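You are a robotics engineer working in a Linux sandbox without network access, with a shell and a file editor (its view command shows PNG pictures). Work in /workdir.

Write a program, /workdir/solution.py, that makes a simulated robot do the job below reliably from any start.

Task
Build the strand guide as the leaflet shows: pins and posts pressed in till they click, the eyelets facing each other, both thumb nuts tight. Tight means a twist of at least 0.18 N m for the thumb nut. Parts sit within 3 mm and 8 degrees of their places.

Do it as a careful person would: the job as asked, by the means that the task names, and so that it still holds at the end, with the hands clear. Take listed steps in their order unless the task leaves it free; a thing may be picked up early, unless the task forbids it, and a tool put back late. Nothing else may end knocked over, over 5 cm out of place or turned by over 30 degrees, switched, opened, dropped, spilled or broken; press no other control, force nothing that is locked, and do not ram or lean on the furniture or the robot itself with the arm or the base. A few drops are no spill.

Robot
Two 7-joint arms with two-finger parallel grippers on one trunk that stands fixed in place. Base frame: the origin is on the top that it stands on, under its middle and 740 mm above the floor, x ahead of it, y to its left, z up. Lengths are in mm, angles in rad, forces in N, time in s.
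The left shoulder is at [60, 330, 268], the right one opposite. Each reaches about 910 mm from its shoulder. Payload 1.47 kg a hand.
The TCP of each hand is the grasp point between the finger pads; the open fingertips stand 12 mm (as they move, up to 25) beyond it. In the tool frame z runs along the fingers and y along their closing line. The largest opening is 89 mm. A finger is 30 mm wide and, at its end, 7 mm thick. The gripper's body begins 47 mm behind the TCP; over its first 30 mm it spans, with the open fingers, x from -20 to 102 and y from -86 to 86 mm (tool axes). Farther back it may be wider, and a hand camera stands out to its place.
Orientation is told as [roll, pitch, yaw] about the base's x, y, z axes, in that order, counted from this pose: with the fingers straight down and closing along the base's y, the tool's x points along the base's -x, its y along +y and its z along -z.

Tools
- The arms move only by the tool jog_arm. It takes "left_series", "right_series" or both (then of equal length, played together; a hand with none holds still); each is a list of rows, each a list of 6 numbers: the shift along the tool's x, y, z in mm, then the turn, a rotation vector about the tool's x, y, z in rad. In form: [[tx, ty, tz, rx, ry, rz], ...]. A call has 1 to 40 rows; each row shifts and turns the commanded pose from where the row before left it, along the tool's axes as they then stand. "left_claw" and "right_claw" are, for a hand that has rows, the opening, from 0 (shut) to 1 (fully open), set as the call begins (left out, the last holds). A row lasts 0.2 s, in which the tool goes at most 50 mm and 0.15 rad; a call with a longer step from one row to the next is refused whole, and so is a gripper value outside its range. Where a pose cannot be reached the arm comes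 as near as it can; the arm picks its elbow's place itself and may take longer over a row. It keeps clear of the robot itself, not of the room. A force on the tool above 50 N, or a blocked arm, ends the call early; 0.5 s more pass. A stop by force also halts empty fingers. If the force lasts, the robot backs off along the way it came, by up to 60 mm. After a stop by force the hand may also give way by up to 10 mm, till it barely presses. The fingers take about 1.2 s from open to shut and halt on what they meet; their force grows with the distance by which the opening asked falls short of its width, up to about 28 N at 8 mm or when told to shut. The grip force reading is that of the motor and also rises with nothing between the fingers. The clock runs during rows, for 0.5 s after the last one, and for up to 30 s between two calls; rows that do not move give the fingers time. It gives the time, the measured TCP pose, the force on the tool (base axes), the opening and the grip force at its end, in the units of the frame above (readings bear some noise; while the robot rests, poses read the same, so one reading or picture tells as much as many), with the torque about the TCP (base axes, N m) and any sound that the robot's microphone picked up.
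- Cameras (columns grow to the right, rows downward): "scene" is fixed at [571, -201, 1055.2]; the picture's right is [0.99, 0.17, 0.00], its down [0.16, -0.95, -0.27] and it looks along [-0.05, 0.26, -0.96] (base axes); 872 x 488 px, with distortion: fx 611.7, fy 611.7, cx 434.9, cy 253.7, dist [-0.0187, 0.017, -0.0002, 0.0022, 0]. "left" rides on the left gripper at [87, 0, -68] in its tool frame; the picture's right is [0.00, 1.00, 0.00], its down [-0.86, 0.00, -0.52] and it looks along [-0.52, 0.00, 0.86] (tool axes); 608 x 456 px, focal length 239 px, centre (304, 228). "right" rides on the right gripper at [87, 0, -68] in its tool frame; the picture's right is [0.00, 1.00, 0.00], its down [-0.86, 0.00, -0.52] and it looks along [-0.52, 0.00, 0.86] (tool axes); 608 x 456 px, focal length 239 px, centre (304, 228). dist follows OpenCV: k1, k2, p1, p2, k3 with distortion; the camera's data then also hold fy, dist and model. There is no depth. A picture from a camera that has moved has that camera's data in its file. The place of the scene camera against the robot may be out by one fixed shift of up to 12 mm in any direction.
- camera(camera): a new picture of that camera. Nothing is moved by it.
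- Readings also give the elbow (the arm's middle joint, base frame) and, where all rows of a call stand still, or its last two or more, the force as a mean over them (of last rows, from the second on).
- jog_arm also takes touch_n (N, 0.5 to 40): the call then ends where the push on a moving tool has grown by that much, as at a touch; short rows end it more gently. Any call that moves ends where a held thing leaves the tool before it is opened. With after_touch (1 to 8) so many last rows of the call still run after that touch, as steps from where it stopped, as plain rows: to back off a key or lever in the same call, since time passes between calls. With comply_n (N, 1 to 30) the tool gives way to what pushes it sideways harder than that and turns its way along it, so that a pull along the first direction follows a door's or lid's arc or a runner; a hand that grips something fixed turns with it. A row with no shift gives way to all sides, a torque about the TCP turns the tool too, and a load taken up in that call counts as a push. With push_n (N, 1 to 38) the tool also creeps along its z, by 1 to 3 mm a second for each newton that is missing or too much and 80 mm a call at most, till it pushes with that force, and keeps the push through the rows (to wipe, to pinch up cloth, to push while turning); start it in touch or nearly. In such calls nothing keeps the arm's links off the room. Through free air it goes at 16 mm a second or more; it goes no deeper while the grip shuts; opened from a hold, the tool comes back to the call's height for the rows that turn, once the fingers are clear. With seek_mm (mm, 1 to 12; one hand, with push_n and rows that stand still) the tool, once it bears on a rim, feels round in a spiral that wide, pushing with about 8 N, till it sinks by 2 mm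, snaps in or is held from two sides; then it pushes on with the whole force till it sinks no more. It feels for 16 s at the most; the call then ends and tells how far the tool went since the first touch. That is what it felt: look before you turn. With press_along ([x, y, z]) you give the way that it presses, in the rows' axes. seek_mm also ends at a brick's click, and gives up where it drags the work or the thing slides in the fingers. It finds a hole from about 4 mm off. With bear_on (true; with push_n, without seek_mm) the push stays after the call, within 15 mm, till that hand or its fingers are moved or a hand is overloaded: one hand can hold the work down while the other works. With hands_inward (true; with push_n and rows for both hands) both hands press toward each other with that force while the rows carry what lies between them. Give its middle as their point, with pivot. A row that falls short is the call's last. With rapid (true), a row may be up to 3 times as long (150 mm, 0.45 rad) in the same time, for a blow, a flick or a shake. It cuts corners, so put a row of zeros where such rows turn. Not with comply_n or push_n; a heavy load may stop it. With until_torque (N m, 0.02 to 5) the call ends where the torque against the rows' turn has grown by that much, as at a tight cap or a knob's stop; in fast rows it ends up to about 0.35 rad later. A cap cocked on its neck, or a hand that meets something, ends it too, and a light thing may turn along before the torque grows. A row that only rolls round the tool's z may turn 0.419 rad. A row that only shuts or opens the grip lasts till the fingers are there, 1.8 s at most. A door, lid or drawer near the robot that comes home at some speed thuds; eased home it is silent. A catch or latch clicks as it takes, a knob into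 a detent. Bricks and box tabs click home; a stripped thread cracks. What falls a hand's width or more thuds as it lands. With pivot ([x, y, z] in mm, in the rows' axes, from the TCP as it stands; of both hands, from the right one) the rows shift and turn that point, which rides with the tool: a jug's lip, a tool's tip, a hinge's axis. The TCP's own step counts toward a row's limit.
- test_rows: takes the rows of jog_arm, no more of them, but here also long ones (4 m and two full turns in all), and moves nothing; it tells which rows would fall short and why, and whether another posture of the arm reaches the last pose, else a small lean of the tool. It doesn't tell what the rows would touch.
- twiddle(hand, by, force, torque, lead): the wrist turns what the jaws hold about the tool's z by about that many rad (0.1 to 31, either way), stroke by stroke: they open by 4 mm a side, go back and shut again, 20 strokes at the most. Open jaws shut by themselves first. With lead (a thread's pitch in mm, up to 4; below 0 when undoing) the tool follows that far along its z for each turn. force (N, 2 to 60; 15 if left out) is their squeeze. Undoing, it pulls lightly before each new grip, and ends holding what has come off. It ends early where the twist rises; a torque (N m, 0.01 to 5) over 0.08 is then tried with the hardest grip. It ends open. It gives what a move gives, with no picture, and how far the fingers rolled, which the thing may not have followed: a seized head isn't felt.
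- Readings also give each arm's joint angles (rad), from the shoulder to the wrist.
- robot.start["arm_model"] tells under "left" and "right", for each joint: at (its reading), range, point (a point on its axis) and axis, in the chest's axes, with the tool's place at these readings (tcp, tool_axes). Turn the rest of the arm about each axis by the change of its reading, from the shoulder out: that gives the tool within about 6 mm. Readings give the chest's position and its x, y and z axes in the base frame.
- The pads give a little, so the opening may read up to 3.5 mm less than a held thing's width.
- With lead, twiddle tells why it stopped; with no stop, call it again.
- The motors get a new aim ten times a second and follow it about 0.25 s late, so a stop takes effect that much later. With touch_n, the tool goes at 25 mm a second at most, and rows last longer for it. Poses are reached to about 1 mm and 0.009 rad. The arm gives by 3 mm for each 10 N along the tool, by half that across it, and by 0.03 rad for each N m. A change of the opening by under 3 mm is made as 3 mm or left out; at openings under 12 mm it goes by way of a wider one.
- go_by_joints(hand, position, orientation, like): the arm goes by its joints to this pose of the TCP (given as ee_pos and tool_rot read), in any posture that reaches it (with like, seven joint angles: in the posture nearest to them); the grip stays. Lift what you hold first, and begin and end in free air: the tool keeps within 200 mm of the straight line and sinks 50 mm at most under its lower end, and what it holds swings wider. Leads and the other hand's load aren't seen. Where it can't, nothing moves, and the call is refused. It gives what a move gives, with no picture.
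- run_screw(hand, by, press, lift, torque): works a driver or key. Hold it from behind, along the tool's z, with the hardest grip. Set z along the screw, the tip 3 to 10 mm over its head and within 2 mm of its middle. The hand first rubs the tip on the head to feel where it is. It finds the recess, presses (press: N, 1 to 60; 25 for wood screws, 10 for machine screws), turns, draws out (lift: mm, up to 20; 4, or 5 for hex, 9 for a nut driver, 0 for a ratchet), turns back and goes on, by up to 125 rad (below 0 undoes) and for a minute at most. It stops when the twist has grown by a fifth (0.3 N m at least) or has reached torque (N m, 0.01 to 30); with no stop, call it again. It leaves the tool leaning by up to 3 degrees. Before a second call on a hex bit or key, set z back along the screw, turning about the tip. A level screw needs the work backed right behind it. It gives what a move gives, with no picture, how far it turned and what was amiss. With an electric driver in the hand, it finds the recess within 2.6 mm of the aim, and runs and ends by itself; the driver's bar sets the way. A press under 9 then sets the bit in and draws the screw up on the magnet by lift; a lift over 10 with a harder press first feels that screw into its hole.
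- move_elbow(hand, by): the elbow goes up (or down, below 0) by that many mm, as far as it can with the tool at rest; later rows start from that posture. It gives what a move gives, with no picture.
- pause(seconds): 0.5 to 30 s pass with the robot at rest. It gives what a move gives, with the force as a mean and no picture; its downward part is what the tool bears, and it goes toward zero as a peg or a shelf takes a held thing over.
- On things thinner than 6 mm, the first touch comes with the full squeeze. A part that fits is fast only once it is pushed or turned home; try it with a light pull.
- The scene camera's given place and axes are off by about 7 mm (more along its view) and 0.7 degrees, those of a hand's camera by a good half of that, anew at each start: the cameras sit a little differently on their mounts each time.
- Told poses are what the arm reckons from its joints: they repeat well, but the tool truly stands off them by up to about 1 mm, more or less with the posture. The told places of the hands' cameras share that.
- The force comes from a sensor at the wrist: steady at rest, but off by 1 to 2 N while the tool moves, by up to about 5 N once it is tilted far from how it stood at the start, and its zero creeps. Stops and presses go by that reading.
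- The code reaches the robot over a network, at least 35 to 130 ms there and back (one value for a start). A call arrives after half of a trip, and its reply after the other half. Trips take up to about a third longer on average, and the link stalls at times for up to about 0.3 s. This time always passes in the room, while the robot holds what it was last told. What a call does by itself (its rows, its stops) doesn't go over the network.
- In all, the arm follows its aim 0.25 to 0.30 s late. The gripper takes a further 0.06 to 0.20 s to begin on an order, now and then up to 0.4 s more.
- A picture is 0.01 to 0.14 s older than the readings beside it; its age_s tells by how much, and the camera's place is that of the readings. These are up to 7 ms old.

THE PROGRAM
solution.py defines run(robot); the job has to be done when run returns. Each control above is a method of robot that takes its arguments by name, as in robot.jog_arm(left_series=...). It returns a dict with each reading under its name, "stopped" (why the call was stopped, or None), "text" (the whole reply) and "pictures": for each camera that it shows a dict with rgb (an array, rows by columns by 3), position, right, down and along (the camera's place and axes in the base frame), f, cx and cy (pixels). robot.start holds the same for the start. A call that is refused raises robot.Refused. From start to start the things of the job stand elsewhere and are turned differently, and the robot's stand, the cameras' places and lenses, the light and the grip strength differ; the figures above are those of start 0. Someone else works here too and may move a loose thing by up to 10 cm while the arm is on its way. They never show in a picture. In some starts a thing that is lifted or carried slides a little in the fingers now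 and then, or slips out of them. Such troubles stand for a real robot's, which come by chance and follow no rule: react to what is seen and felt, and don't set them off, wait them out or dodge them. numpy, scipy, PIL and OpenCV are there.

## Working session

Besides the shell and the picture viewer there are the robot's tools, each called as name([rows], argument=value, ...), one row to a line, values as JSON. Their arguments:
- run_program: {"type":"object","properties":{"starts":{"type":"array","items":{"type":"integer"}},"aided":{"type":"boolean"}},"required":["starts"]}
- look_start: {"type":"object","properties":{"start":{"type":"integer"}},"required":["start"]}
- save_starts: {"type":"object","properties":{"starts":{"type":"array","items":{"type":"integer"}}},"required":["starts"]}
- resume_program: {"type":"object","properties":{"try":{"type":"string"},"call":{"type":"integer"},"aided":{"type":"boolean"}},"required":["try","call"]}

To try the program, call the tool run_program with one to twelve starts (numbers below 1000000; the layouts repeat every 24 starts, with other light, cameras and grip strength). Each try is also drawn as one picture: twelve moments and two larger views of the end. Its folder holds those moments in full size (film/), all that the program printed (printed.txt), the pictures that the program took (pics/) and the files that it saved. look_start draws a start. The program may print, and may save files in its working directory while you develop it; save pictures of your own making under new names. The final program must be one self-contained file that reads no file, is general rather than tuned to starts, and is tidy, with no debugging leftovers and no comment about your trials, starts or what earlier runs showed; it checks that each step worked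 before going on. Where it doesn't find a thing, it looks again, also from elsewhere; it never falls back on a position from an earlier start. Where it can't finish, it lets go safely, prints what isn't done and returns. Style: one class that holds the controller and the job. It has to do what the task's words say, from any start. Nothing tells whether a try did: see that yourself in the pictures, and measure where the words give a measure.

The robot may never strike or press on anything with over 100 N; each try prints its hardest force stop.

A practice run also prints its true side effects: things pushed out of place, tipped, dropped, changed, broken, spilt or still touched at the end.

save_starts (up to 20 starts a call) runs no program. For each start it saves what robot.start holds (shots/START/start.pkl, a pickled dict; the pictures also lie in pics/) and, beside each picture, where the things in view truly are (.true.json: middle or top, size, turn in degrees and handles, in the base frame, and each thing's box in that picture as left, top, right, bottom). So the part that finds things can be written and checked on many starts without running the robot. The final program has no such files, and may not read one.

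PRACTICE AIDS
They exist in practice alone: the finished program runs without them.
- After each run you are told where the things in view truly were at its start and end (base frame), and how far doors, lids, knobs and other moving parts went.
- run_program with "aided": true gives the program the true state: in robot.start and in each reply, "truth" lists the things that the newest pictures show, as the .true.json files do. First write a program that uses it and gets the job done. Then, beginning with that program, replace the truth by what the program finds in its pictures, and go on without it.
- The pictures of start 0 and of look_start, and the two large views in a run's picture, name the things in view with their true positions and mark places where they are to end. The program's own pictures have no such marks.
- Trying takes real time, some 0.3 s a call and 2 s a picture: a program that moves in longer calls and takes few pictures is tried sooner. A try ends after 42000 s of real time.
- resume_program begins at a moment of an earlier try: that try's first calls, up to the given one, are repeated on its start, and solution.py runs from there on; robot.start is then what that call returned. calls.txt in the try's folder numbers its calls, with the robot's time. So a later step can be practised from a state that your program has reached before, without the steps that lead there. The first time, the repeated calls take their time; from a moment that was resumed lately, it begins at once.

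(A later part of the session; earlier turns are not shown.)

View /workdir/runs/040_start248/film.png

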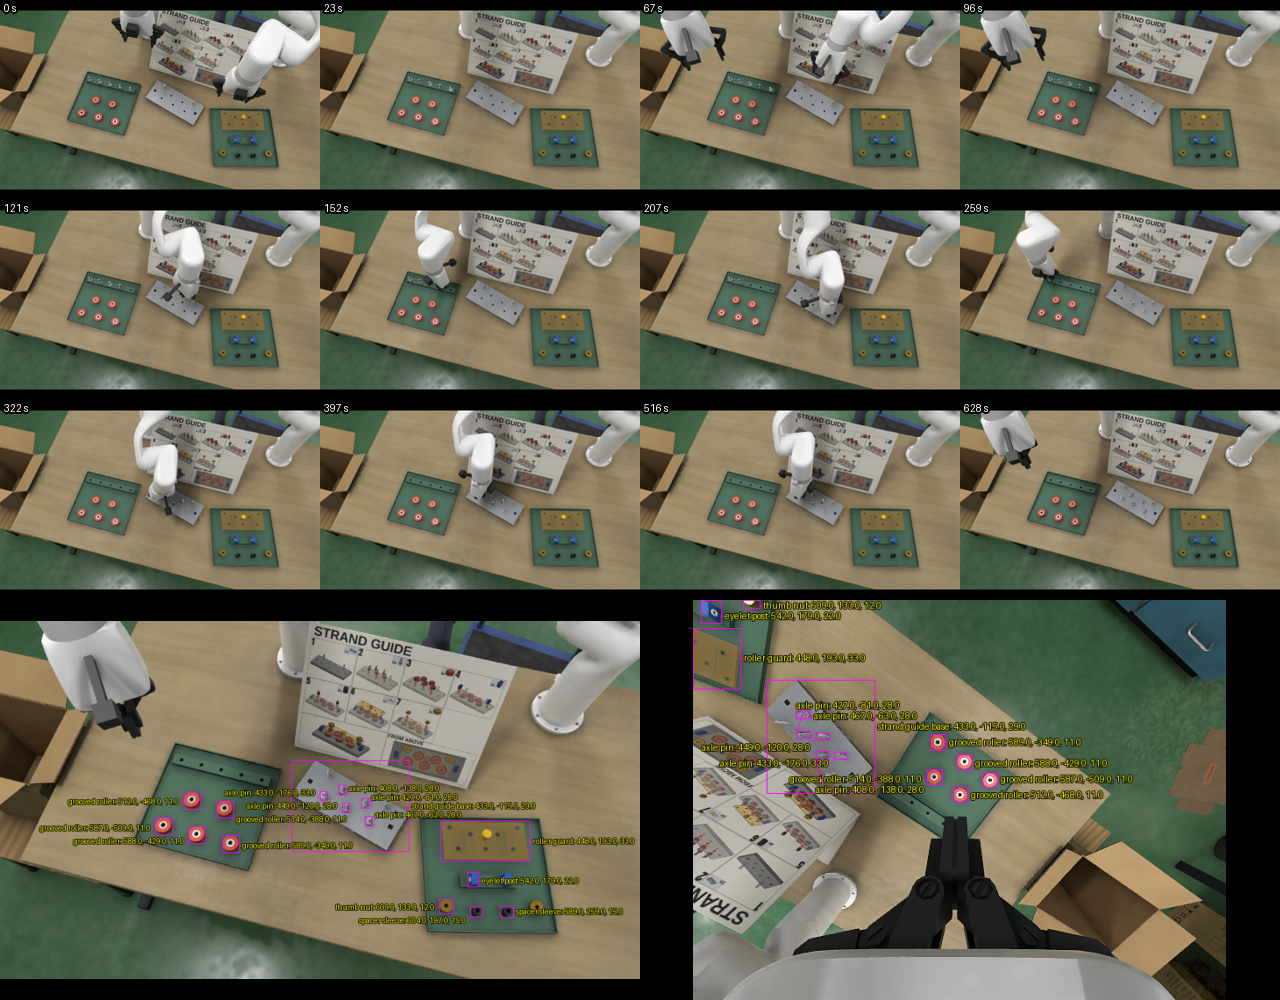

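```bash
cd /workdir; cat src/d_job.py
```

```text
    def use(self, hand, swung=None):
        """Makes this the working hand."""
        self.park(other_hand(hand))
        if swung is not None and swung != self.swung[hand]:
            self.swing(hand)

    # ------------------------------------------------------------ looking

    def look(self, hand):
        """A new view by that hand's camera."""
        picture = self.robot.camera(camera=hand)["pictures"][hand]
        if self.carried:
            self.carried.pose = self.tool(self.carried.hand) @ self.carried.held
        view = make_view(picture, self.tool(hand), self.opening(hand), self.mount[hand])
        view.hand = hand
        return view

    def look_down(self, target, distance, heading=None, liked_lean=0.38):
        """A view of a place from above, by the working hand or the nearer one that gets there."""
        hands = sorted(HANDS, key=lambda hand: abs(target[1] - self.arms[hand].point[0, 1]))
        for hand in [self.carried.hand] if self.carried else hands:
            self.use(hand)
            if not self.carried and self.opening(hand) < 80:
                self.grip(hand, FULL_OPENING)
            if self.hover(hand, target, distance, heading, liked_lean):
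                return self.look(hand)
        raise Trouble(f"no hand can look at {np.round(target)}")

    def screens(self, without=None):
        """The things that may stand in the way of a view."""
        return self.things(without) + [self.leaflet] * bool(self.leaflet)

    def block_leaflet(self, view):
        """Strikes the leaflet, with its printed parts, out of a view."""
        if not self.leaflet:
            return
        corners = LEAFLET_SECTIONS[self.leaflet.kind]
        section = np.linspace(corners, np.roll(corners, 1, 0), 12).reshape(-1, 2)
        points = [(x * LEAFLET_WIDTH, y, z) for x in np.linspace(-0.5, 0.5, 15) for y, z in section]
        cover(view.blocked, view, apply(self.leaflet.pose, np.array(points)), 1)

    def find_bench(self, views):
        """Finds the leaflet, the base and the trays; tells whether all are there."""
        def best(items, least):
            return sorted((item for item in items if merit(item) > least), key=merit, reverse=True)

        if not self.leaflet:
            found = [item for kind in LEAFLET_SECTIONS
                     for item in find_large(views, kind, 0, BENCH_MIDDLE + (-100, 100), 300)]
            self.leaflet = next(iter(best(found, 0.5)), None)
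        for view in views:
            self.block_leaflet(view)
        self.base, self.trays = None, []
        screens = self.screens()
        found = find_large(views, "base", 0, BENCH_MIDDLE, 350, 3, screens)
        self.base = next(iter(best(found, 0.42)), None)
        found = find_large(views, "tray", 0, BENCH_MIDDLE + (50, 0), 520, 6, screens)
        self.trays = best([item for item in found if item.fit > 0.28], 0.42)[:2]
        return self.leaflet and self.base and len(self.trays) == 2

    def survey(self, distance):
        """Finds everything, and gauges both hand cameras on the empty base."""
        for hand in HANDS:
            self.shift(hand, UP * max(0, 400 - self.tool(hand)[2, 3]))
        views = []
        for hand, target in LOOKOUTS:
            self.use(hand)
            if self.hover(hand, target, distance):
                views.append(self.look(hand))
                if len(views) > 1 and self.find_bench(views):
                    break
        if not self.base or not self.trays:
            raise Trouble("the base and the trays are not in sight")
        for hand in reversed(HANDS):
            self.gauge(hand)
            for view in views:
                view.pose = view.told @ self.mount[view.hand]
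            if self.leaflet:
                fit([view for view in views if view.hand == hand], self.leaflet, (), LEVEL,
                    (7, 5, 3, 2, 1.5))
        for tray in sorted(self.trays, key=lambda item: -item.pose[1, 3]):
            view = self.look_down(tray.pose[:3, 3], 290)
            for found in find_large([view], "tray", 0, tray.pose[:3, 3], 120):
                if found.fit > 0.25:
                    tray.pose = found.pose
            self.take_stock(view, tray.pose[:3, 3], 180)
        for kind in HANDLING:
            self.search(kind)
        for tray, kind in product(self.trays, PRESSED):
            self.note_rack(tray, kind)

    def note_rack(self, tray, kind):
        """Adds to a tray's shape the rack in which a row of pins or posts stands."""
        row = [(inv(tray.pose) @ part.pose)[:2, 3] for part in self.loose(kind)]
        row = np.array([place for place in row if (abs(place) < TRAY_HALF).all()])
        if len(row) > 1:
            spans = np.ptp(row, axis=0)
            halves = np.where(spans > 30, spans / 2 + 21, 14)
            tray.solids = tray.solids + [(*(row.min(0) + spans / 2), 0, RACK_TOP, *halves)]

    def gauge(self, hand):
        """Works out how the hand's camera sits, from views of the base from several sides."""
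        self.use(hand)
        views = []
        for turn, distance in ((-1.6, 280), (0.0, 230), (-1.6, 190), (3.1, 230)):
            middle = self.base.pose[:3, 3]
            if self.hover(hand, middle, distance, yaw_of(self.base.pose) + turn):
                views.append(self.look(hand))
                if len(views) == 1:
                    self.find_base(views[0])
        self.mount[hand], pose = fit_mount(views, self.base.pose)
        self.shift_base(pose)

    def shift_base(self, pose):
        """Notes a new pose of the base and of what is set on it."""
        self.base.pose = pose
        for part in self.parts:
            if part.place:
                part.pose = self.seat(part)

    def find_base(self, view):
        """Finds the base in a view although it may have been moved."""
        self.block_leaflet(view)
        middle = self.base.pose[:3, 3]
        found = find_large([view], "base", 0, middle, 130, 1, self.screens(self.base))
        if not found or found[0].fit < 0.2:
            raise Trouble("the base is not in sight")
        self.shift_base(found[0].pose)

    def track_base(self, view):
        """Pins the base down from a close view; tells whether it is still about where it was."""
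        base = thing("base", self.base.pose)
        base.fit = locate(view, base, self.screens(self.base), 5, 0.03)
        still = norm(base.pose[:3, 3] - self.base.pose[:3, 3]) < 2.5
        if base.fit < (0.3 if still else 0.42):
            return False
        self.shift_base(base.pose)
        return True

    def measure_base(self, hand):
        if not self.track_base(self.look(hand)):
            raise Trouble("the base is not where it was")

    def ground(self, place):
        """The height of the table, a tray's floor or the base at a place."""
        for tray in self.trays:
            if (abs(apply(inv(tray.pose), place[None])[0, :2]) < TRAY_HALF).all():
                return TRAY_FLOOR
        return BASE_TOP if gap_to(self.base, place[None] * (1, 1, 0))[0] < 0 else 0.0

    def loose(self, kind):
        return [part for part in self.parts if part.kind == kind and not part.place]

    def missing(self, kind):
        return sum(k == kind for k, _ in STEPS) - sum(part.kind == kind for part in self.parts)

    def take_stock(self, view, middle, reach):
        """Notes afresh which loose parts stand round a place."""
        self.parts = [part for part in self.parts if part.place or not in_sight(view, part)
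                      or norm(part.pose[:2, 3] - middle[:2]) > reach]
        for kind, (least_fit, least_colour) in LEAST.items():
            if not self.missing(kind):
                continue
            height, screens = HANDLING[kind].waits, self.screens()
            found = (find_large([view], kind, height, middle, reach, 1, screens) if kind == "guard"
                     else find_small(view, kind, height, middle, reach, screens))
            for part in sorted(found, key=merit, reverse=True):
                place = part.pose[:3, 3]
                if (part.fit > least_fit and part.colour > least_colour and self.missing(kind)
                        and all(gap_to(other, place[None])[0] > 2 for other in self.parts)):
                    eye, level = view.pose[:3, 3], self.ground(place)
                    level = height if level == TRAY_FLOOR else level
                    part.pose[:3, 3] += (place - eye) * (level - height) / (height - eye[2])
                    self.parts.append(part)

    def search(self, kind):
        """Looks over the bench from several sides till all parts of a kind are known."""
        near, dismissed = self.lost_at, []
        places, farther = [item.pose[:3, 3] for item in self.trays + [self.base]], []
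        if near is not None:
            places = [near] + sorted(places, key=lambda place: norm(place - near))
            farther = [(None, place) for place in near + 220 * DIRECTIONS[::6]]
        for heading, place in list(product((None, 0.0, 2.1, -2.1), places)) + farther:
            if not self.missing(kind):
                break
            with suppress(Trouble):
                view = self.look_down(place, 300, heading)
                if near is None:
                    self.take_stock(view, place, 230)
                if self.missing(kind):
                    self.find_stray(view, kind, place, dismissed)
        if not self.missing(kind):
            self.lost_at = None

    def find_stray(self, view, kind, near, dismissed):
        """Looks closely at what may be a fallen part, till one is found."""
        self.block_leaflet(view)
        eye, guards = view.pose[:3, 3], []
        if kind == "guard":
            for height in (2, 20, 40):
                guards += find_large([view], kind, height, near, 200, 1, self.screens())
            rays = [guard.pose[:3, 3] - eye for guard in sorted(guards, key=merit)[-1:]]
        else:
            rays = odd_spots(view, kind, self.things(), near + 15 * UP, 120, 2)
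        for ray in rays:
            spot = near
            for _ in range(2):
                spot = eye + ray * (self.ground(spot) + 14 - eye[2]) / ray[2]
            if norm(spot - near) < 260 and all(norm(spot - other) > 15 for other in dismissed):
                part = self.inspect(kind, spot, guards)
                if part:
                    return self.adopt(part)
                dismissed.append(spot)

    def inspect(self, kind, spot, guards):
        """How a part of that kind lies at a spot, seen from three sides; None where none does."""
        views = []
        try:
            for heading in (0.0, 2.1, -2.1):
                views.append(self.look_down(spot, 220 if guards else 165, heading, -0.15))
                self.block_leaflet(views[-1])
        except Trouble:
            if len(views) < 2:
                return None
        for tray in self.trays:
            if gap_to(tray, spot[None])[0] < 60:
                fit(views, tray, self.screens(tray), (5, 5, 0, 0, 0, 0.03), (7, 4, 2, 1.5))
        if guards:
            options = [examine_guard(views, guard, self.screens()) for guard in guards]
        else:
            sights = [(view.pose[:3, 3], ray) for view in views
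                      for ray in odd_spots(view, kind, self.things(), spot, 25, 1)]
            options = examine(views, kind, triangulate(sights, spot), self.screens())

        def likelihood(item):
            middle, lowest = bounds(item)
            return item.evidence - 0.04 * max(self.ground(middle) - 1.5 - lowest, 0)

        part = max(options, key=likelihood)
        part.hand = views[-1].hand
        least_fit, least_colour = LEAST_WHEN_FALLEN[kind]
        return part if part.fit > least_fit and part.colour > least_colour else None

    def adopt(self, part):
        """Lists a part that was found again: loose, or fallen onto a free place of its kind."""
        middle, lowest = bounds(part)
        if abs(lowest - self.ground(middle)) < 3 + 2 * (abs(part.pose[2, 2]) > 0.99):
            part.pose = raised(part.pose, self.ground(middle) - lowest)
        part.stray = True
        for kind, place in STEPS:
            if kind == part.kind and not self.placed(kind, place):
                offset = inv(self.seat(part, place)) @ part.pose
                aligned = kind in ROUND or abs(offset[1, 0]) < 0.15
                if (norm(offset[:2, 3]) < 3 and offset[2, 3] < HANDLING[kind].entered
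                        and tilt_of(offset) < 0.15 and aligned):
                    self.seat_part(part, place, False)
        self.parts.append(part)

    # ------------------------------------------------------------ choosing a grasp

    def seat(self, part, place=None):
        """The pose that a part has on its place on the base."""
        tight = part.kind == "nut" and part.fast
        height = NUT_TIGHT_HEIGHT if tight else HANDLING[part.kind].sits
        return self.base.pose @ frame(*(place or part.place), height)

    def seat_part(self, part, place, clicked):
        """Notes that a part sits on its place, and whether it still has to be made fast."""
        part.place = place
        part.fast = clicked if part.kind in PRESSED else part.kind != "nut"
        part.pose = self.seat(part)

    def rate_reach(self, hand, swung, poses, opening, part):
        """The cost of coming down to each of these tool poses from the carrying height."""
        high = poses.copy()
        high[:, 2, 3] = CARRY_HEIGHT
        cost, joints = self.rate(hand, np.vstack([poses, high]), swung, opening, part, "parked")
        return cost.reshape(2, -1).max(0), joints[len(poses):]

    def rate_take(self, hand, swung, part, grasps, width, wide):
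        """The cost of taking a part in each of these grasps."""
        poses = part.pose @ grasps
        slope = abs(poses[:, 2, 1])
        lowest = apply(poses, finger_points(width))[..., 2].min(1) - self.ground(bounds(part)[0])
        cost = 40 * slope ** 2 + 4 * np.maximum(2 - lowest, 0) + 3 * (swung != self.swung[hand])
        cost += 0.01 * abs(part.pose[1, 3] - self.arms[hand].point[0, 1])
        for name, yaw in self.tried:
            cost += 2 * (name == hand) + 8 * np.cos(yaw_of(poses) - yaw) ** 8
        fair = (slope < 0.4) & (poses[:, 2, 2] < -0.6) & (lowest > -3)
        cost[~fair] = UNREACHABLE
        if fair.any():
            cost[fair] += self.rate_reach(hand, swung, poses[fair], wide, part)[0]
            if part.stray:
                tips = apply(poses[fair], finger_points(width))
                room = np.min([gap_to(item, tips).min(1) for item in self.things(part)], 0)
                cost[fair] += 15 * np.maximum(1 - room, 0)
        return cost

    def plan(self, part, place):
        """The cheapest way to take a part: the hand, its posture, its grasp and the purpose.

        The purpose is to "set" it, to "pass" it to the other hand, or just to get it "free".
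        """
        handling = HANDLING[part.kind]
        stances = list(product(LEANS, (0, -4, 4) if part.kind == "roller" else (0,)))
< truncated lines 307-465 >
...es[:, :, None] - others[:, None], axis=-1) - radii - radii[:, None]
            total += 20 * ramp(apart.min((1, 2)), 50, 0) + 50 * (apart.min((1, 2)) < 10)
            best = total.argmin()
            options.append(Record(cost=total[best], joints=joints[best], offer=offers[best],
                                  grasp=grasp))
        return min(options, key=lambda option: option.cost)

    def hand_over(self):
        """Passes a part that is held by its foot to the other hand, which takes it upright."""
        part = self.carried
        giver, taker, handling = part.hand, other_hand(part.hand), HANDLING[part.kind]
        self.park(taker)
        self.grip(taker, handling.wide)
        way = self.plan_meeting(part)
        self.tried.append((giver, yaw_of(way.offer)))
        if not self.follow(giver, way.joints):
            raise Trouble("the hands cannot meet")
        self.call("pause", seconds=0.5)
        part.pose = self.tool(giver) @ part.held
        pose = part.pose @ way.grasp
        if not self.go(taker, pose @ frame(z=-90)):
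            raise Trouble("the hands cannot meet")
        self.move(taker, pose @ frame(z=-35), step=15)
        self.settle(taker, pose @ frame(z=-35))
        self.shift(taker, 35 * pose[:3, 2], step=4, touch_n=6)
        if norm(self.tool(taker)[:3, 3] - pose[:3, 3]) > 4:
            raise Trouble("the hands cannot meet")
        wide = part.width + 16
        self.grasp(taker, part, handling.width, handling.wide)
        part.purpose = "set"
        part.home = frame(*part.home[:2, 3], self.ground(part.home[:3, 3]))
        self.grip(giver, wide)
        self.back_off(giver, 70)
        self.back_off(taker, 25)
        self.park(giver)

    def withdraw(self):
        """Takes the hands apart and up from the work."""
        if norm((self.aim["left"] - self.aim["right"])[:, 3]) < 200:
            for hand in sorted(HANDS, key=lambda hand: self.aim[hand][2, 2], reverse=True):
                self.back_off(hand, 70)
        for hand in HANDS:
            self.rise(hand)

    def draw_out(self, hand):
        """Draws the gripped part out from under the leaflet, where that overhangs it."""
        if not self.leaflet:
            return
        x, y, _, top, a, b = self.carried.solids[0]
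        rim = apply(self.carried.pose, border(x, y, top, a, b, 5)[0])
        for length in range(0, 101, 10):
            room = gap_to(self.leaflet, rim + length * DIRECTIONS[:, None]).min(1)
            if room.max() > 15:
                break
        if length:
            self.shift(hand, 2.5 * UP)
            self.shift(hand, length * DIRECTIONS[room.argmax()], step=5)

    def put(self, place):
        """Sets the carried part on its place."""
        part = self.carried
        hand, kind, handling = part.hand, part.kind, HANDLING[part.kind]
        turns = frame(yaw={"post": np.array([0, np.pi]), "guard": np.zeros(1)}.get(kind, HEADINGS))
        poses = self.seat(part, place) @ turns @ inv(part.held)
        cost, joints = self.rate_reach(hand, self.swung[hand], poses, handling.loose, part)
        if cost.min() >= UNREACHABLE:
            self.set_aside()
            raise Trouble(f"this hand does not reach the place of the {kind}")
        middle = self.base.pose[:3, 3] - self.base.pose[:3, 1] * 60
        cost += 0.01 * norm(apply(poses, CAMERA_PLACE[None])[:, 0, :2] - middle[:2], axis=1)
        cost += sum(3 * np.cos((yaw_of(poses) - yaw) / 2) ** 16 for _, yaw in self.tried)
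        turn = turns[(cost + 0.1 * abs(joints - self.joints(hand)).max(1)).argmin()]

        def goal(height=0.0):
            return raised(self.seat(part, place) @ turn @ inv(part.held), height)

        self.tried.append((hand, yaw_of(goal())))
        self.come_over(hand, goal())
        self.measure_base(hand)
        self.move(hand, goal(handling.travel + 12), step=15)
        self.measure_base(hand)
        if part.stray or len(self.tried) > 1:
            self.sound(hand, goal(handling.travel))
        self.move(hand, goal(handling.travel + 5), step=15)
        self.settle(hand, goal(handling.travel + 5))
        self.feed(hand, goal()[2, 3])
        self.carried, self.tried = None, []
        self.seat_part(part, place, self.clicked)
        self.grip(hand, handling.loose)
        self.rise(hand)

    def sound(self, hand, rim):
        """Feels how low the carried part hangs, by a touch beside the pose that meets the rim."""
        beside = rim @ frame(y=7)
        self.move(hand, raised(beside, 9))
        if self.shift(hand, -18 * UP, step=2, touch_n=3):
            raise Trouble(f"the {self.carried.kind} does not reach its place")
        lower = self.tool(hand)[2, 3] - beside[2, 3]
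        self.carried.held = inv(rim) @ raised(rim @ self.carried.held, -lower)
        self.shift(hand, 5 * UP)

    def feed(self, hand, level):
        """Feels the carried part onto its seat, where the TCP is at that level."""
        kind, zero = self.carried.kind, self.force(hand)

        def enters():
            self.press(hand, zero, 10, level - 3)
            return self.clicked or self.tool(hand)[2, 3] - level < HANDLING[kind].entered

        self.clicked = False
        if not enters():
            self.ease(hand, zero)
            self.call("jog_arm", **{hand + "_series": [[0.0] * 6] * 3}, push_n=10, seek_mm=4,
                      press_along=(-self.aim[hand][2, :3]).tolist())
            self.aim[hand][:3, 3] = self.tool(hand)[:3, 3]
            if not enters():
                self.ease(hand, zero)
                raise Trouble(f"the {kind} does not go on")
        if kind in PRESSED and not self.carried.stray:
            slanted = kind == "pin" and abs(self.aim[hand][2, 0]) > 0.1
            self.press(hand, zero, 18 if slanted else 38, level - 3)
        self.ease(hand, zero)

    def press(self, hand, zero, most, floor):
        """Lowers the hand till a click, that force or that height.

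        A hand that holds a part gives way to the sides; an empty one keeps its line.
        """
        contact, plumb = np.inf, self.tool(hand)[:2, 3]
        for _ in range(30):
            force, place = self.force(hand) - zero, self.tool(hand)[:3, 3]
            if self.clicked or force[2] > most or place[2] < floor + 1:
                break
            if norm(force) < 2.5 and place[2] < contact - 2:
                self.shift(hand, UP * (floor - place[2]), step=2, touch_n=4)
                contact = self.tool(hand)[2, 3]
            else:
                aside = force[:2] / 2.2 if self.carried else plumb - place[:2]
                self.shift(hand, (*aside, -3 if self.carried and most > 10 else -2))

    def ease(self, hand, zero):
        """Gives way till the hand no longer pushes."""
        self.move(hand, rigid(self.aim[hand][:3, :3], self.tool(hand)[:3, 3]))
        for _ in range(6):
            force = self.force(hand) - zero
            if norm(force) < 3:
                break
            self.shift(hand, force / 3)

    def set_aside(self):
        """Puts the carried part down in the open, or the guard where it was, and lets go of it."""
        part = self.carried
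        hand, part.pose = part.hand, part.home
        middle, lowest = bounds(part)
        spot = middle if part.kind == "guard" else self.open_spot(middle)
        poses = (frame(*spot[:2], self.ground(spot), HEADINGS) @ frame(*-middle[:2], -lowest)
                 @ part.pose @ inv(part.held))
        cost = self.rate_reach(hand, self.swung[hand], poses, part.width + 14, part)[0]
        pose = poses[(cost + 2 * abs(HEADINGS)).argmin()]
        self.go(hand, raised(pose, CARRY_HEIGHT - pose[2, 3]))
        self.shift(hand, UP * (pose[2, 3] - 3 - self.aim[hand][2, 3]), step=5, touch_n=4)
        self.lose()
        self.grip(hand, part.width + 14)
        self.rise(hand)

    def confirm(self, part):
        """Checks that a part is seen on its seat, and forgets it where it is not."""
        view = self.look(part.hand)
        for heading in (0.0, 2.0, -2.0):
            seen = thing(part.kind, part.pose)
            if self.track_base(view):
                seen.pose = part.pose
                seen.fit = locate(view, seen, self.screens(part), 3)
                if (seen.fit > (0.15 if part.kind == "pin" else 0.33)
                        and norm(seen.pose[:3, 3] - part.pose[:3, 3]) < 3):
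                    return
            view = self.look_down(part.pose[:3, 3], 200, heading)
        self.forget(part)
        raise Trouble(f"the {part.kind} is not seen on its place")

    # ------------------------------------------------------------ making parts fast

    def push_home(self, part):
        """Presses on the top of a pin or post with the shut fingertips till it clicks."""
        top = part.solids[-1][3] + tip_depth(0)
        poses = frame(z=top, yaw=HEADINGS) @ rigid(leaning(0), 0)
        options = []
        for hand, swung in POSTURES:
            cost = self.rate_reach(hand, swung, part.pose @ poses, 0, part)[0]
            cost += 3 * (swung != self.swung[hand]) + (hand != part.hand)
            options.append(best_way(cost, poses, hand=hand, swung=swung))
        way = min(options, key=lambda option: option.cost)
        hand = part.hand = way.hand
        self.use(hand, way.swung)
        self.grip(hand, 0)
        self.come_over(hand, part.pose @ way.grasp)
        self.measure_base(hand)
        pose = part.pose @ way.grasp
        self.move(hand, raised(pose, 15), step=15)
        self.settle(hand, raised(pose, 15))
        zero, self.clicked = self.force(hand), False
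        self.press(hand, zero, 42, pose[2, 3] - 3)
        felt = self.clicked or (self.force(hand) - zero)[2] > 20
        part.fast = self.clicked or felt and self.tool(hand)[2, 3] < pose[2, 3] + 1
        self.ease(hand, zero)
        self.rise(hand)
        if not felt:
            self.forget(part)
        if not part.fast:
            raise Trouble(f"the {part.kind} did not click")

    def tighten(self, nut):
        """Runs a nut down its stud till it is tight."""
        handling = HANDLING["nut"]
        upright = frame(z=2, yaw=HEADINGS) @ stance(handling, 0, 0)
        options = []
        for hand, swung in POSTURES:
            cost, joints = self.rate_reach(hand, swung, raised(nut.pose @ upright, -7),
                                           handling.loose, nut)
            for count, toil in ((16, 0), (11, 10), (7, 13), (4, 19), (3, 26)):
                sweeps = (np.arange(len(HEADINGS))[:, None] - np.arange(count)) % len(HEADINGS)
                total = (cost[sweeps].max(1) + 100 * (np.ptp(joints[sweeps, 6], axis=1) > 3.2)
                         + toil + 3 * (swung != self.swung[hand]) + (hand != nut.hand))
                options.append(best_way(total, upright, hand=hand, swung=swung, count=count))
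        way = min(options, key=lambda option: option.cost)
        hand, stroke = way.hand, np.radians(10) * (way.count - 1)
        nut.hand = hand
        self.use(hand, way.swung)
        self.grip(hand, handling.loose)
        self.come_over(hand, nut.pose @ way.grasp)
        self.move(hand, raised(nut.pose @ way.grasp, 28), step=25)
        self.measure_base(hand)
        self.reach_down(hand, nut.pose @ way.grasp, 20, "nut")
        start, by = self.aim[hand], 15.0 if stroke > 2.5 else stroke
        for turned in np.arange(by, 65, by):
            self.spare_leaflet(hand)
            self.call("twiddle", hand=hand, by=float(by), force=15, torque=TIGHTENING_TORQUE,
                      lead=PITCH)
            self.aim[hand] = self.tool(hand)
            if "torque" in (self.state["stopped"] or ""):
                break
            self.move(hand, raised(start, -min(4.5, turned * PITCH / 2 / np.pi)))
        else:
            self.forget(nut)
            raise Trouble("the nut does not get tight")
        nut.fast = True
        nut.pose = self.seat(nut)
        self.rise(hand)

    # ------------------------------------------------------------ the job

    def placed(self, kind, place):
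        return next((part for part in self.parts if (part.kind, part.place) == (kind, place)), None)

    def install(self, kind, place):
        """Does what is still to be done for one part."""
        self.search(kind)
        if not self.placed(kind, place):
            if not self.carried:
                self.pick(kind, place)
            if self.carried.purpose == "free":
                self.rescues += 1
                self.set_aside()
                raise Trouble(f"the {kind} had to be laid in the open first")
            if self.carried.purpose == "pass":
                self.hand_over()
            self.put(place)
        part = self.placed(kind, place)
        if not part.fast:
            (self.tighten if kind == "nut" else self.push_home)(part)
        self.confirm(part)

    def insist(self, kind, place):
        """Tries one step several times, looking afresh at the base after each trouble."""
        self.rescues = 0
        for attempt in range(ATTEMPTS):
            try:
                if attempt:
                    self.withdraw()
                    if self.carried and len(self.tried) > 2:
                        self.set_aside()
                    view = self.look_down(self.base.pose[:3, 3], 280)
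                    if not self.track_base(view):
                        self.find_base(view)
                return self.install(kind, place)
            except (Trouble, self.robot.Refused) as trouble:
                print(f"Setback: {trouble}.")
        raise Trouble(f"the {kind} could not be set")

    def find_everything(self):
        """Surveys the bench, and does so again from other heights where that goes wrong."""
        for distance in SURVEY_DISTANCES:
            self.leaflet, self.base, self.trays, self.parts = None, None, [], []
            try:
                return self.survey(distance)
            except (Trouble, self.robot.Refused) as trouble:
                print(f"Setback: {trouble}.")
        raise Trouble("the things could not be found")

    def stand_clear(self):
        """Puts down what is still held, and takes both hands away from the work."""
        with suppress(Trouble, self.robot.Refused):
            self.withdraw()
            if self.carried:
                self.set_aside()
        for hand in HANDS:
            with suppress(Trouble, self.robot.Refused):
                self.rise(hand)
                self.park(hand)

    def build(self):
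        """Does the whole job, in the leaflet's order."""
        steps = list(STEPS)
        try:
            self.find_everything()
            while steps:
                self.insist(*steps[0])
                steps.pop(0)
            print("The strand guide is built.")
        except Trouble as trouble:
            print(f"Stopped: {trouble}. Not done: {', '.join(kind for kind, _ in steps)}.")
        finally:
            self.stand_clear()


def run(robot):
    StrandGuide(robot).build()
```

```bash
cd /workdir; cat src/c_motion.py; sed -n 205,310p runs/040_start248/calls.txt | cut -c1-150
```

```text
class StrandGuide:
    """The controller and the job."""

    def __init__(self, robot):
        self.robot = robot
        self.state = robot.start
        self.arms = {}
        for hand in HANDS:
            arm = Record(**{key: np.array(value, float)
                            for key, value in robot.start["arm_model"][hand].items()})
            arm.chest = np.array(robot.start["chest position"], float)
            arm.axis_sign = arm.axis[0, 2]
            side = np.sign(arm.point[0, 1])
            arm.parking = frame(560, side * 430, 450, -side * 0.6) @ rigid(leaning(0.3), 0)
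            arm.parked = solve(arm, arm.parking[None], TUCKED)[0][0]
            self.arms[hand] = arm
        self.aim = {hand: self.tool(hand) for hand in HANDS}
        self.swung = {hand: False for hand in HANDS}
        self.mount = {hand: np.eye(4) for hand in HANDS}  # the cameras' errors of seat
        self.carried = None
        self.clicked = False
        self.lost_at = None  # where a missing part last was
        self.tried = []  # hands and headings that have failed at the present move
        self.rescues = 0  # how often the present part has been laid in the open
        self.leaflet = None
        self.base = None
        self.trays = []
        self.parts = []

    # ------------------------------------------------------------ readings

    def call(self, name, **arguments):
        """Works a control, listens for a click and checks that a carried part is still held."""
        self.state = getattr(self.robot, name)(**arguments)
        self.clicked |= "snap" in self.state["text"] or "click" in self.state["text"]
        part = self.carried
        if part and not self.holds(part.hand, part.width):
            self.lose()
            self.aim = {hand: self.tool(hand) for hand in HANDS}
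            raise Trouble(f"the {part.kind} has left the fingers")

    def tool(self, hand):
        axes = Rotation.from_euler("xyz", self.state[hand + "_tool_rot"]).as_matrix()
        return rigid(axes @ FINGERS_DOWN, self.state[hand + "_ee_pos"])

    def joints(self, hand):
        return np.array(self.state[hand + "_joint angles"])

    def force(self, hand):
        return np.array(self.state[hand + "_ft_force"])

    def opening(self, hand):
        return float(np.clip(self.state[hand + "_gripper_width"], 0, FULL_OPENING))

    def holds(self, hand, width):
        return -4 < self.opening(hand) - width < 2.5

    def forget(self, part):
        """Strikes a part off the list; one that may have fallen is sought where it last was."""
        self.parts = [other for other in self.parts if other is not part]
        if part.stray or part.place:
            self.lost_at = part.pose[:3, 3] * (1, 1, 0)

    def lose(self):
        """Notes that the carried part is out of the fingers, somewhere under them."""
        part, self.carried, self.tried = self.carried, None, []
        part.stray, part.pose = True, self.tool(part.hand)
        self.forget(part)

    def things(self, without=None):
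        known = [self.base] + self.trays + self.parts
        return [item for item in known if item is not None and item is not without]

    # ------------------------------------------------------------ short moves

    def move(self, hand, pose, step=40.0, **options):
        """Goes straight to a pose; tells whether it got there without a stop."""
        start = self.aim[hand]
        turn = Rotation.from_matrix(start[:3, :3].T @ pose[:3, :3]).as_rotvec()
        shift = pose[:3, 3] - start[:3, 3]
        if norm(shift) > 10:
            self.spare_leaflet(hand)
        count = int(np.clip(np.ceil(max(norm(shift) / step, norm(turn) / 0.14)), 1, 39))
        axes = [start[:3, :3] @ Rotation.from_rotvec(turn * i / count).as_matrix()
                for i in range(count)]
        rows = [[*(a.T @ shift / count), *(turn / count)] for a in axes] + [[0.0] * 6]
        self.call("jog_arm", **{hand + "_series": np.array(rows).tolist()}, **options)
        self.aim[hand] = pose.copy()
        if self.state["stopped"]:
            self.aim[hand][:3, 3] = self.tool(hand)[:3, 3]
        return not self.state["stopped"]

    def spare_leaflet(self, hand):
        """Raises the elbow of an arm that reaches closely over the leaflet."""
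        joints = self.joints(hand)
        if self.leaflet and self.swung[hand] and abs(joints[0]) < abs(SWUNG):
            middles, radii, _ = arm_spheres(self.arms[hand], joints[None])
            if (gap_to(self.leaflet, middles) - radii).min() < 45:
                self.call("move_elbow", hand=hand, by=100)

    def shift(self, hand, by, **options):
        return self.move(hand, frame(*by) @ self.aim[hand], **options)

    def settle(self, hand, pose):
        """Trims the hand's place in free air by what its reading is off."""
        for _ in range(2):
            error = pose[:3, 3] - self.tool(hand)[:3, 3]
            if norm(error) > 0.7:
                self.shift(hand, error)

    def back_off(self, hand, by):
        """Draws the hand back along its fingers."""
        self.shift(hand, -by * self.aim[hand][:3, 2], step=15)

    def grip(self, hand, opening):
        self.call("jog_arm", **{hand + "_series": [[0.0] * 6],
                                hand + "_claw": min(1.0, opening / FULL_OPENING)})

    # ------------------------------------------------------------ planned moves

    def gaps(self, hand, joints, opening, without=None, load=None, fellow="here"):
        """The least room round the arm, and round the fingers and what they hold.

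        The other arm, the fellow, counts where it is ("here"), as "parked", or not ("away").
        """
        middles, radii, tool = arm_spheres(self.arms[hand], joints)
        tips = finger_points(opening) if load is None else np.vstack([finger_points(opening), load])
        tips = apply(tool, tips)
        room = middles[..., 2] - radii
        tip_room = tips[..., 2].min(1) + 4
        for name in HANDS:
            column = np.hypot(*(middles[:, -10:, :2] - self.arms[name].point[0, :2]).T).T - 62
            room[:, -10:] = np.minimum(room[:, -10:],
                                       join(column, middles[:, -10:, 2] - 330) - radii[-10:])
        trunk = np.hypot(middles[..., 0] - 40, middles[..., 1]) - 45 - radii
        room = np.minimum(room, trunk)
        if fellow != "away":
            other = other_hand(hand)
            posture = self.joints(other) if fellow == "here" else self.arms[other].parked
            others, sizes, _ = arm_spheres(self.arms[other], posture[None])
            apart = norm(middles[:, :, None] - others[0], axis=-1) - sizes
            room = np.minimum(room, apart.min(2) - radii - 15)
        if self.leaflet:
            room = np.minimum(room, gap_to(self.leaflet, middles) - radii)
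            room[:, 0] = np.minimum(room[:, 0], gap_to(self.leaflet, tips).min(1))
        for item in self.things(without):
            reach = max(np.hypot(s[0], s[1]) + np.hypot(s[4], s[5]) for s in item.solids) + 140
            near = norm(tool[:, :3, 3] - item.pose[:3, 3], axis=1) < reach
            if near.any():
                body = gap_to(item, middles[near, -7:]) - radii[-7:]
                tip_room[near] = np.minimum(tip_room[near], np.minimum(
                    gap_to(item, tips[near]).min(1), body.min(1)))
        return room.min(1), tip_room

    def rate(self, hand, poses, swung, opening, without=None, fellow="here"):
        """The cost of holding the tool at each of these poses, and the joint angles."""
        shoulder = SWUNG if swung else None if self.leaflet or self.base else TUCKED
        joints, reached = solve(self.arms[hand], poses, shoulder)
        cost = np.full(len(poses), UNREACHABLE)
        if reached.any():
            room, tip_room = self.gaps(hand, joints[reached], opening, without, fellow=fellow)
            cost[reached] = (strain(self.arms[hand], joints[reached])
                             + 6 * ramp(room, 35, 5) ** 2 + 1.5 * np.maximum(5 - room, 0)
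                             + 6 * ramp(tip_room, 6, 1) ** 2 + 15 * np.maximum(1 - tip_room, 0))
        return cost, joints

    def hop(self, hand, joints, pose=None, splits=2):
        """Goes by the joints to that posture, in shorter legs where the robot refuses."""
        goal = chain(self.arms[hand], joints[None])[0][0] if pose is None else pose
        orientation = Rotation.from_matrix(goal[:3, :3] @ FINGERS_DOWN).as_euler("xyz")
        try:
            self.call("go_by_joints", hand=hand, position=goal[:3, 3].tolist(),
                      orientation=orientation.tolist(), like=joints.tolist())
        except self.robot.Refused:
            return bool(splits
                        and self.hop(hand, (self.joints(hand) + joints) / 2, None, splits - 1)
                        and self.hop(hand, joints, pose, splits - 1))
        there = norm(self.tool(hand)[:3, 3] - goal[:3, 3]) < 12 and not self.state["stopped"]
        if pose is not None or not there:
            self.call("pause", seconds=0.5)
        self.aim[hand] = goal.copy() if there else self.tool(hand)
        return there

    def follow(self, hand, goal, pose=None):
        """Takes the lowest way to a posture that leaves room all along."""
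        start = self.joints(hand)
        lift = np.eye(7)[1] * (1 if self.swung[hand] else -1)
        ways = [[start, goal]]
        for by in (0.12, 0.25, 0.4, 0.6):
            ways += [[start, (start + goal) / 2 + by * lift, goal],
                     [start, start + by * lift, goal + by * lift, goal]]
        carried = self.carried if self.carried and self.carried.hand == hand else None
        load = carried and apply(carried.held, hull(carried.solids))
        best, best_room = None, -np.inf
        for way in ways:
            path = np.vstack([np.linspace(a, b, 24) for a, b in zip(way, way[1:])])
            room = np.minimum(*self.gaps(hand, path, self.opening(hand), carried, load))
            if room.min() > best_room + 2:
                best, best_room = way, room.min()
            if best_room > min(18, room[0] - 3, room[-1] - 3):
                break
        return (all(self.hop(hand, joints) for joints in best[1:-1])
                and self.hop(hand, goal, pose))

    def go(self, hand, pose, shoulder=None):
        """Goes to a pose round what is in the way; tells whether it got there."""
        shoulder = SWUNG if self.swung[hand] else shoulder
        joints, reached = solve(self.arms[hand], pose[None], shoulder)
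        return bool(reached[0]) and self.follow(hand, joints[0], pose)

    def swing(self, hand):
        """Turns the shoulder half way round, or back, with the hand high up."""
        sign = -self.arms[hand].axis_sign
        postures = [np.array([sign * a, 0.3, -sign * a, 1.0, 0, 1.3, 0])
                    for a in np.linspace(-TUCKED, -SWUNG, 7)]
        postures += [postures[-1] - np.eye(7)[1] * by for by in (0.3, 0.6)]
        if self.swung[hand]:
            postures.reverse()
        self.follow(hand, postures[0])
        for joints in postures[1:]:
            self.hop(hand, joints)
        self.swung[hand] = bool(abs(self.joints(hand)[0]) > 1.5)

    def park(self, hand):
        """Takes the hand up and aside, out of the other one's way."""
        parking, tool = self.arms[hand].parking, self.tool(hand)
        if tool[2, 3] < 400 or tool[1, 3] / parking[1, 3] < 0.88:
            self.go(hand, parking, TUCKED)

    def hover(self, hand, target, distance, heading=None, liked_lean=0.38):
        """Brings the hand's camera over a point; tells whether it could."""
        leans = np.array([-0.2, 0.0, 0.15, 0.38, 0.6])
        sight = np.array([-np.sin(CAMERA_PITCH - 0.16), 0, np.cos(CAMERA_PITCH - 0.16)])
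        stands = np.array([rigid(leaning(lean), -leaning(lean) @ (CAMERA_PLACE + distance * sight))
                           for lean in leans])
        poses = (frame(*target, HEADINGS)[:, None] @ stands).reshape(-1, 4, 4)
        cost, joints = self.rate(hand, poses, self.swung[hand], self.opening(hand))
        cost += np.tile(20 * (leans - liked_lean) ** 2, len(HEADINGS))
        cost += 0.3 * abs(joints - self.joints(hand)).max(1)
        if heading is not None:
            cost += 3 * abs(wrap(yaw_of(poses) - heading))
        best = cost.argmin()
        return cost[best] < 30 and self.follow(hand, joints[best], poses[best])
205 318.5 s pause
206 318.5 s camera
207 320.3 s jog_arm
208 320.4 s camera
209 321.5 s jog_arm
210 323.4 s jog_arm
211 324.4 s jog_arm
212 325.5 s jog_arm
213 326.5 s jog_arm
214 328.4 s jog_arm
215 329.5 s jog_arm
216 330.5 s jog_arm
217 331.5 s jog_arm
218 332.5 s jog_arm
219 333.5 s jog_arm
220 334.5 s jog_arm
221 335.7 s jog_arm
222 337.3 s jog_arm
223 338.6 s jog_arm
224 342.1 s go_by_joints
225 343.2 s pause
226 343.3 s camera
227 344.8 s jog_arm
228 345.8 s jog_arm
229 346.8 s jog_arm
230 349.0 s jog_arm
231 350.0 s jog_arm
232 351.1 s jog_arm
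233 352.1 s jog_arm
234 353.1 s jog_arm
235 354.1 s jog_arm
236 355.1 s jog_arm
237 356.1 s jog_arm
238 357.1 s jog_arm
239 358.1 s jog_arm
240 359.2 s jog_arm
241 360.2 s jog_arm
242 361.2 s jog_arm
243 362.2 s jog_arm
244 363.2 s jog_arm
245 365.0 s jog_arm
246 366.4 s jog_arm
247 367.4 s jog_arm
248 368.4 s jog_arm
249 370.4 s jog_arm
250 372.6 s go_by_joints
251 373.7 s pause
252 373.8 s camera
253 376.8 s jog_arm
254 378.0 s go_by_joints
255 379.1 s pause
256 379.2 s camera
257 380.7 s jog_arm
258 382.9 s jog_arm
259 383.9 s jog_arm
260 384.9 s jog_arm
261 385.9 s jog_arm
262 387.0 s jog_arm
263 388.0 s jog_arm
264 389.0 s jog_arm
265 390.0 s jog_arm
266 391.0 s jog_arm
267 392.0 s jog_arm
268 393.0 s jog_arm
269 394.0 s jog_arm
270 395.0 s jog_arm
271 396.0 s jog_arm
272 397.1 s jog_arm
273 398.5 s jog_arm
274 399.5 s jog_arm
275 400.5 s jog_arm
276 402.9 s jog_arm
277 404.2 s go_by_joints
278 405.3 s pause
279 405.4 s camera
280 407.6 s jog_arm
281 408.9 s go_by_joints
282 410.0 s pause
283 410.0 s camera
284 411.6 s jog_arm
285 413.9 s jog_arm
286 414.9 s jog_arm
287 415.9 s jog_arm
288 416.9 s jog_arm
289 418.0 s jog_arm
290 419.0 s jog_arm
291 420.0 s jog_arm
292 421.0 s jog_arm
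293 422.0 s jog_arm
294 423.0 s jog_arm
295 424.0 s jog_arm
296 425.0 s jog_arm
297 426.0 s jog_arm
298 427.0 s jog_arm
299 428.0 s jog_arm
300 429.4 s jog_arm
301 430.5 s jog_arm
302 431.5 s jog_arm
303 433.5 s jog_arm
304 434.8 s go_by_joints
305 435.9 s pause
306 435.9 s camera
307 438.2 s jog_arm
308 439.5 s go_by_joints
309 440.6 s pause
310 440.6 s camera
```

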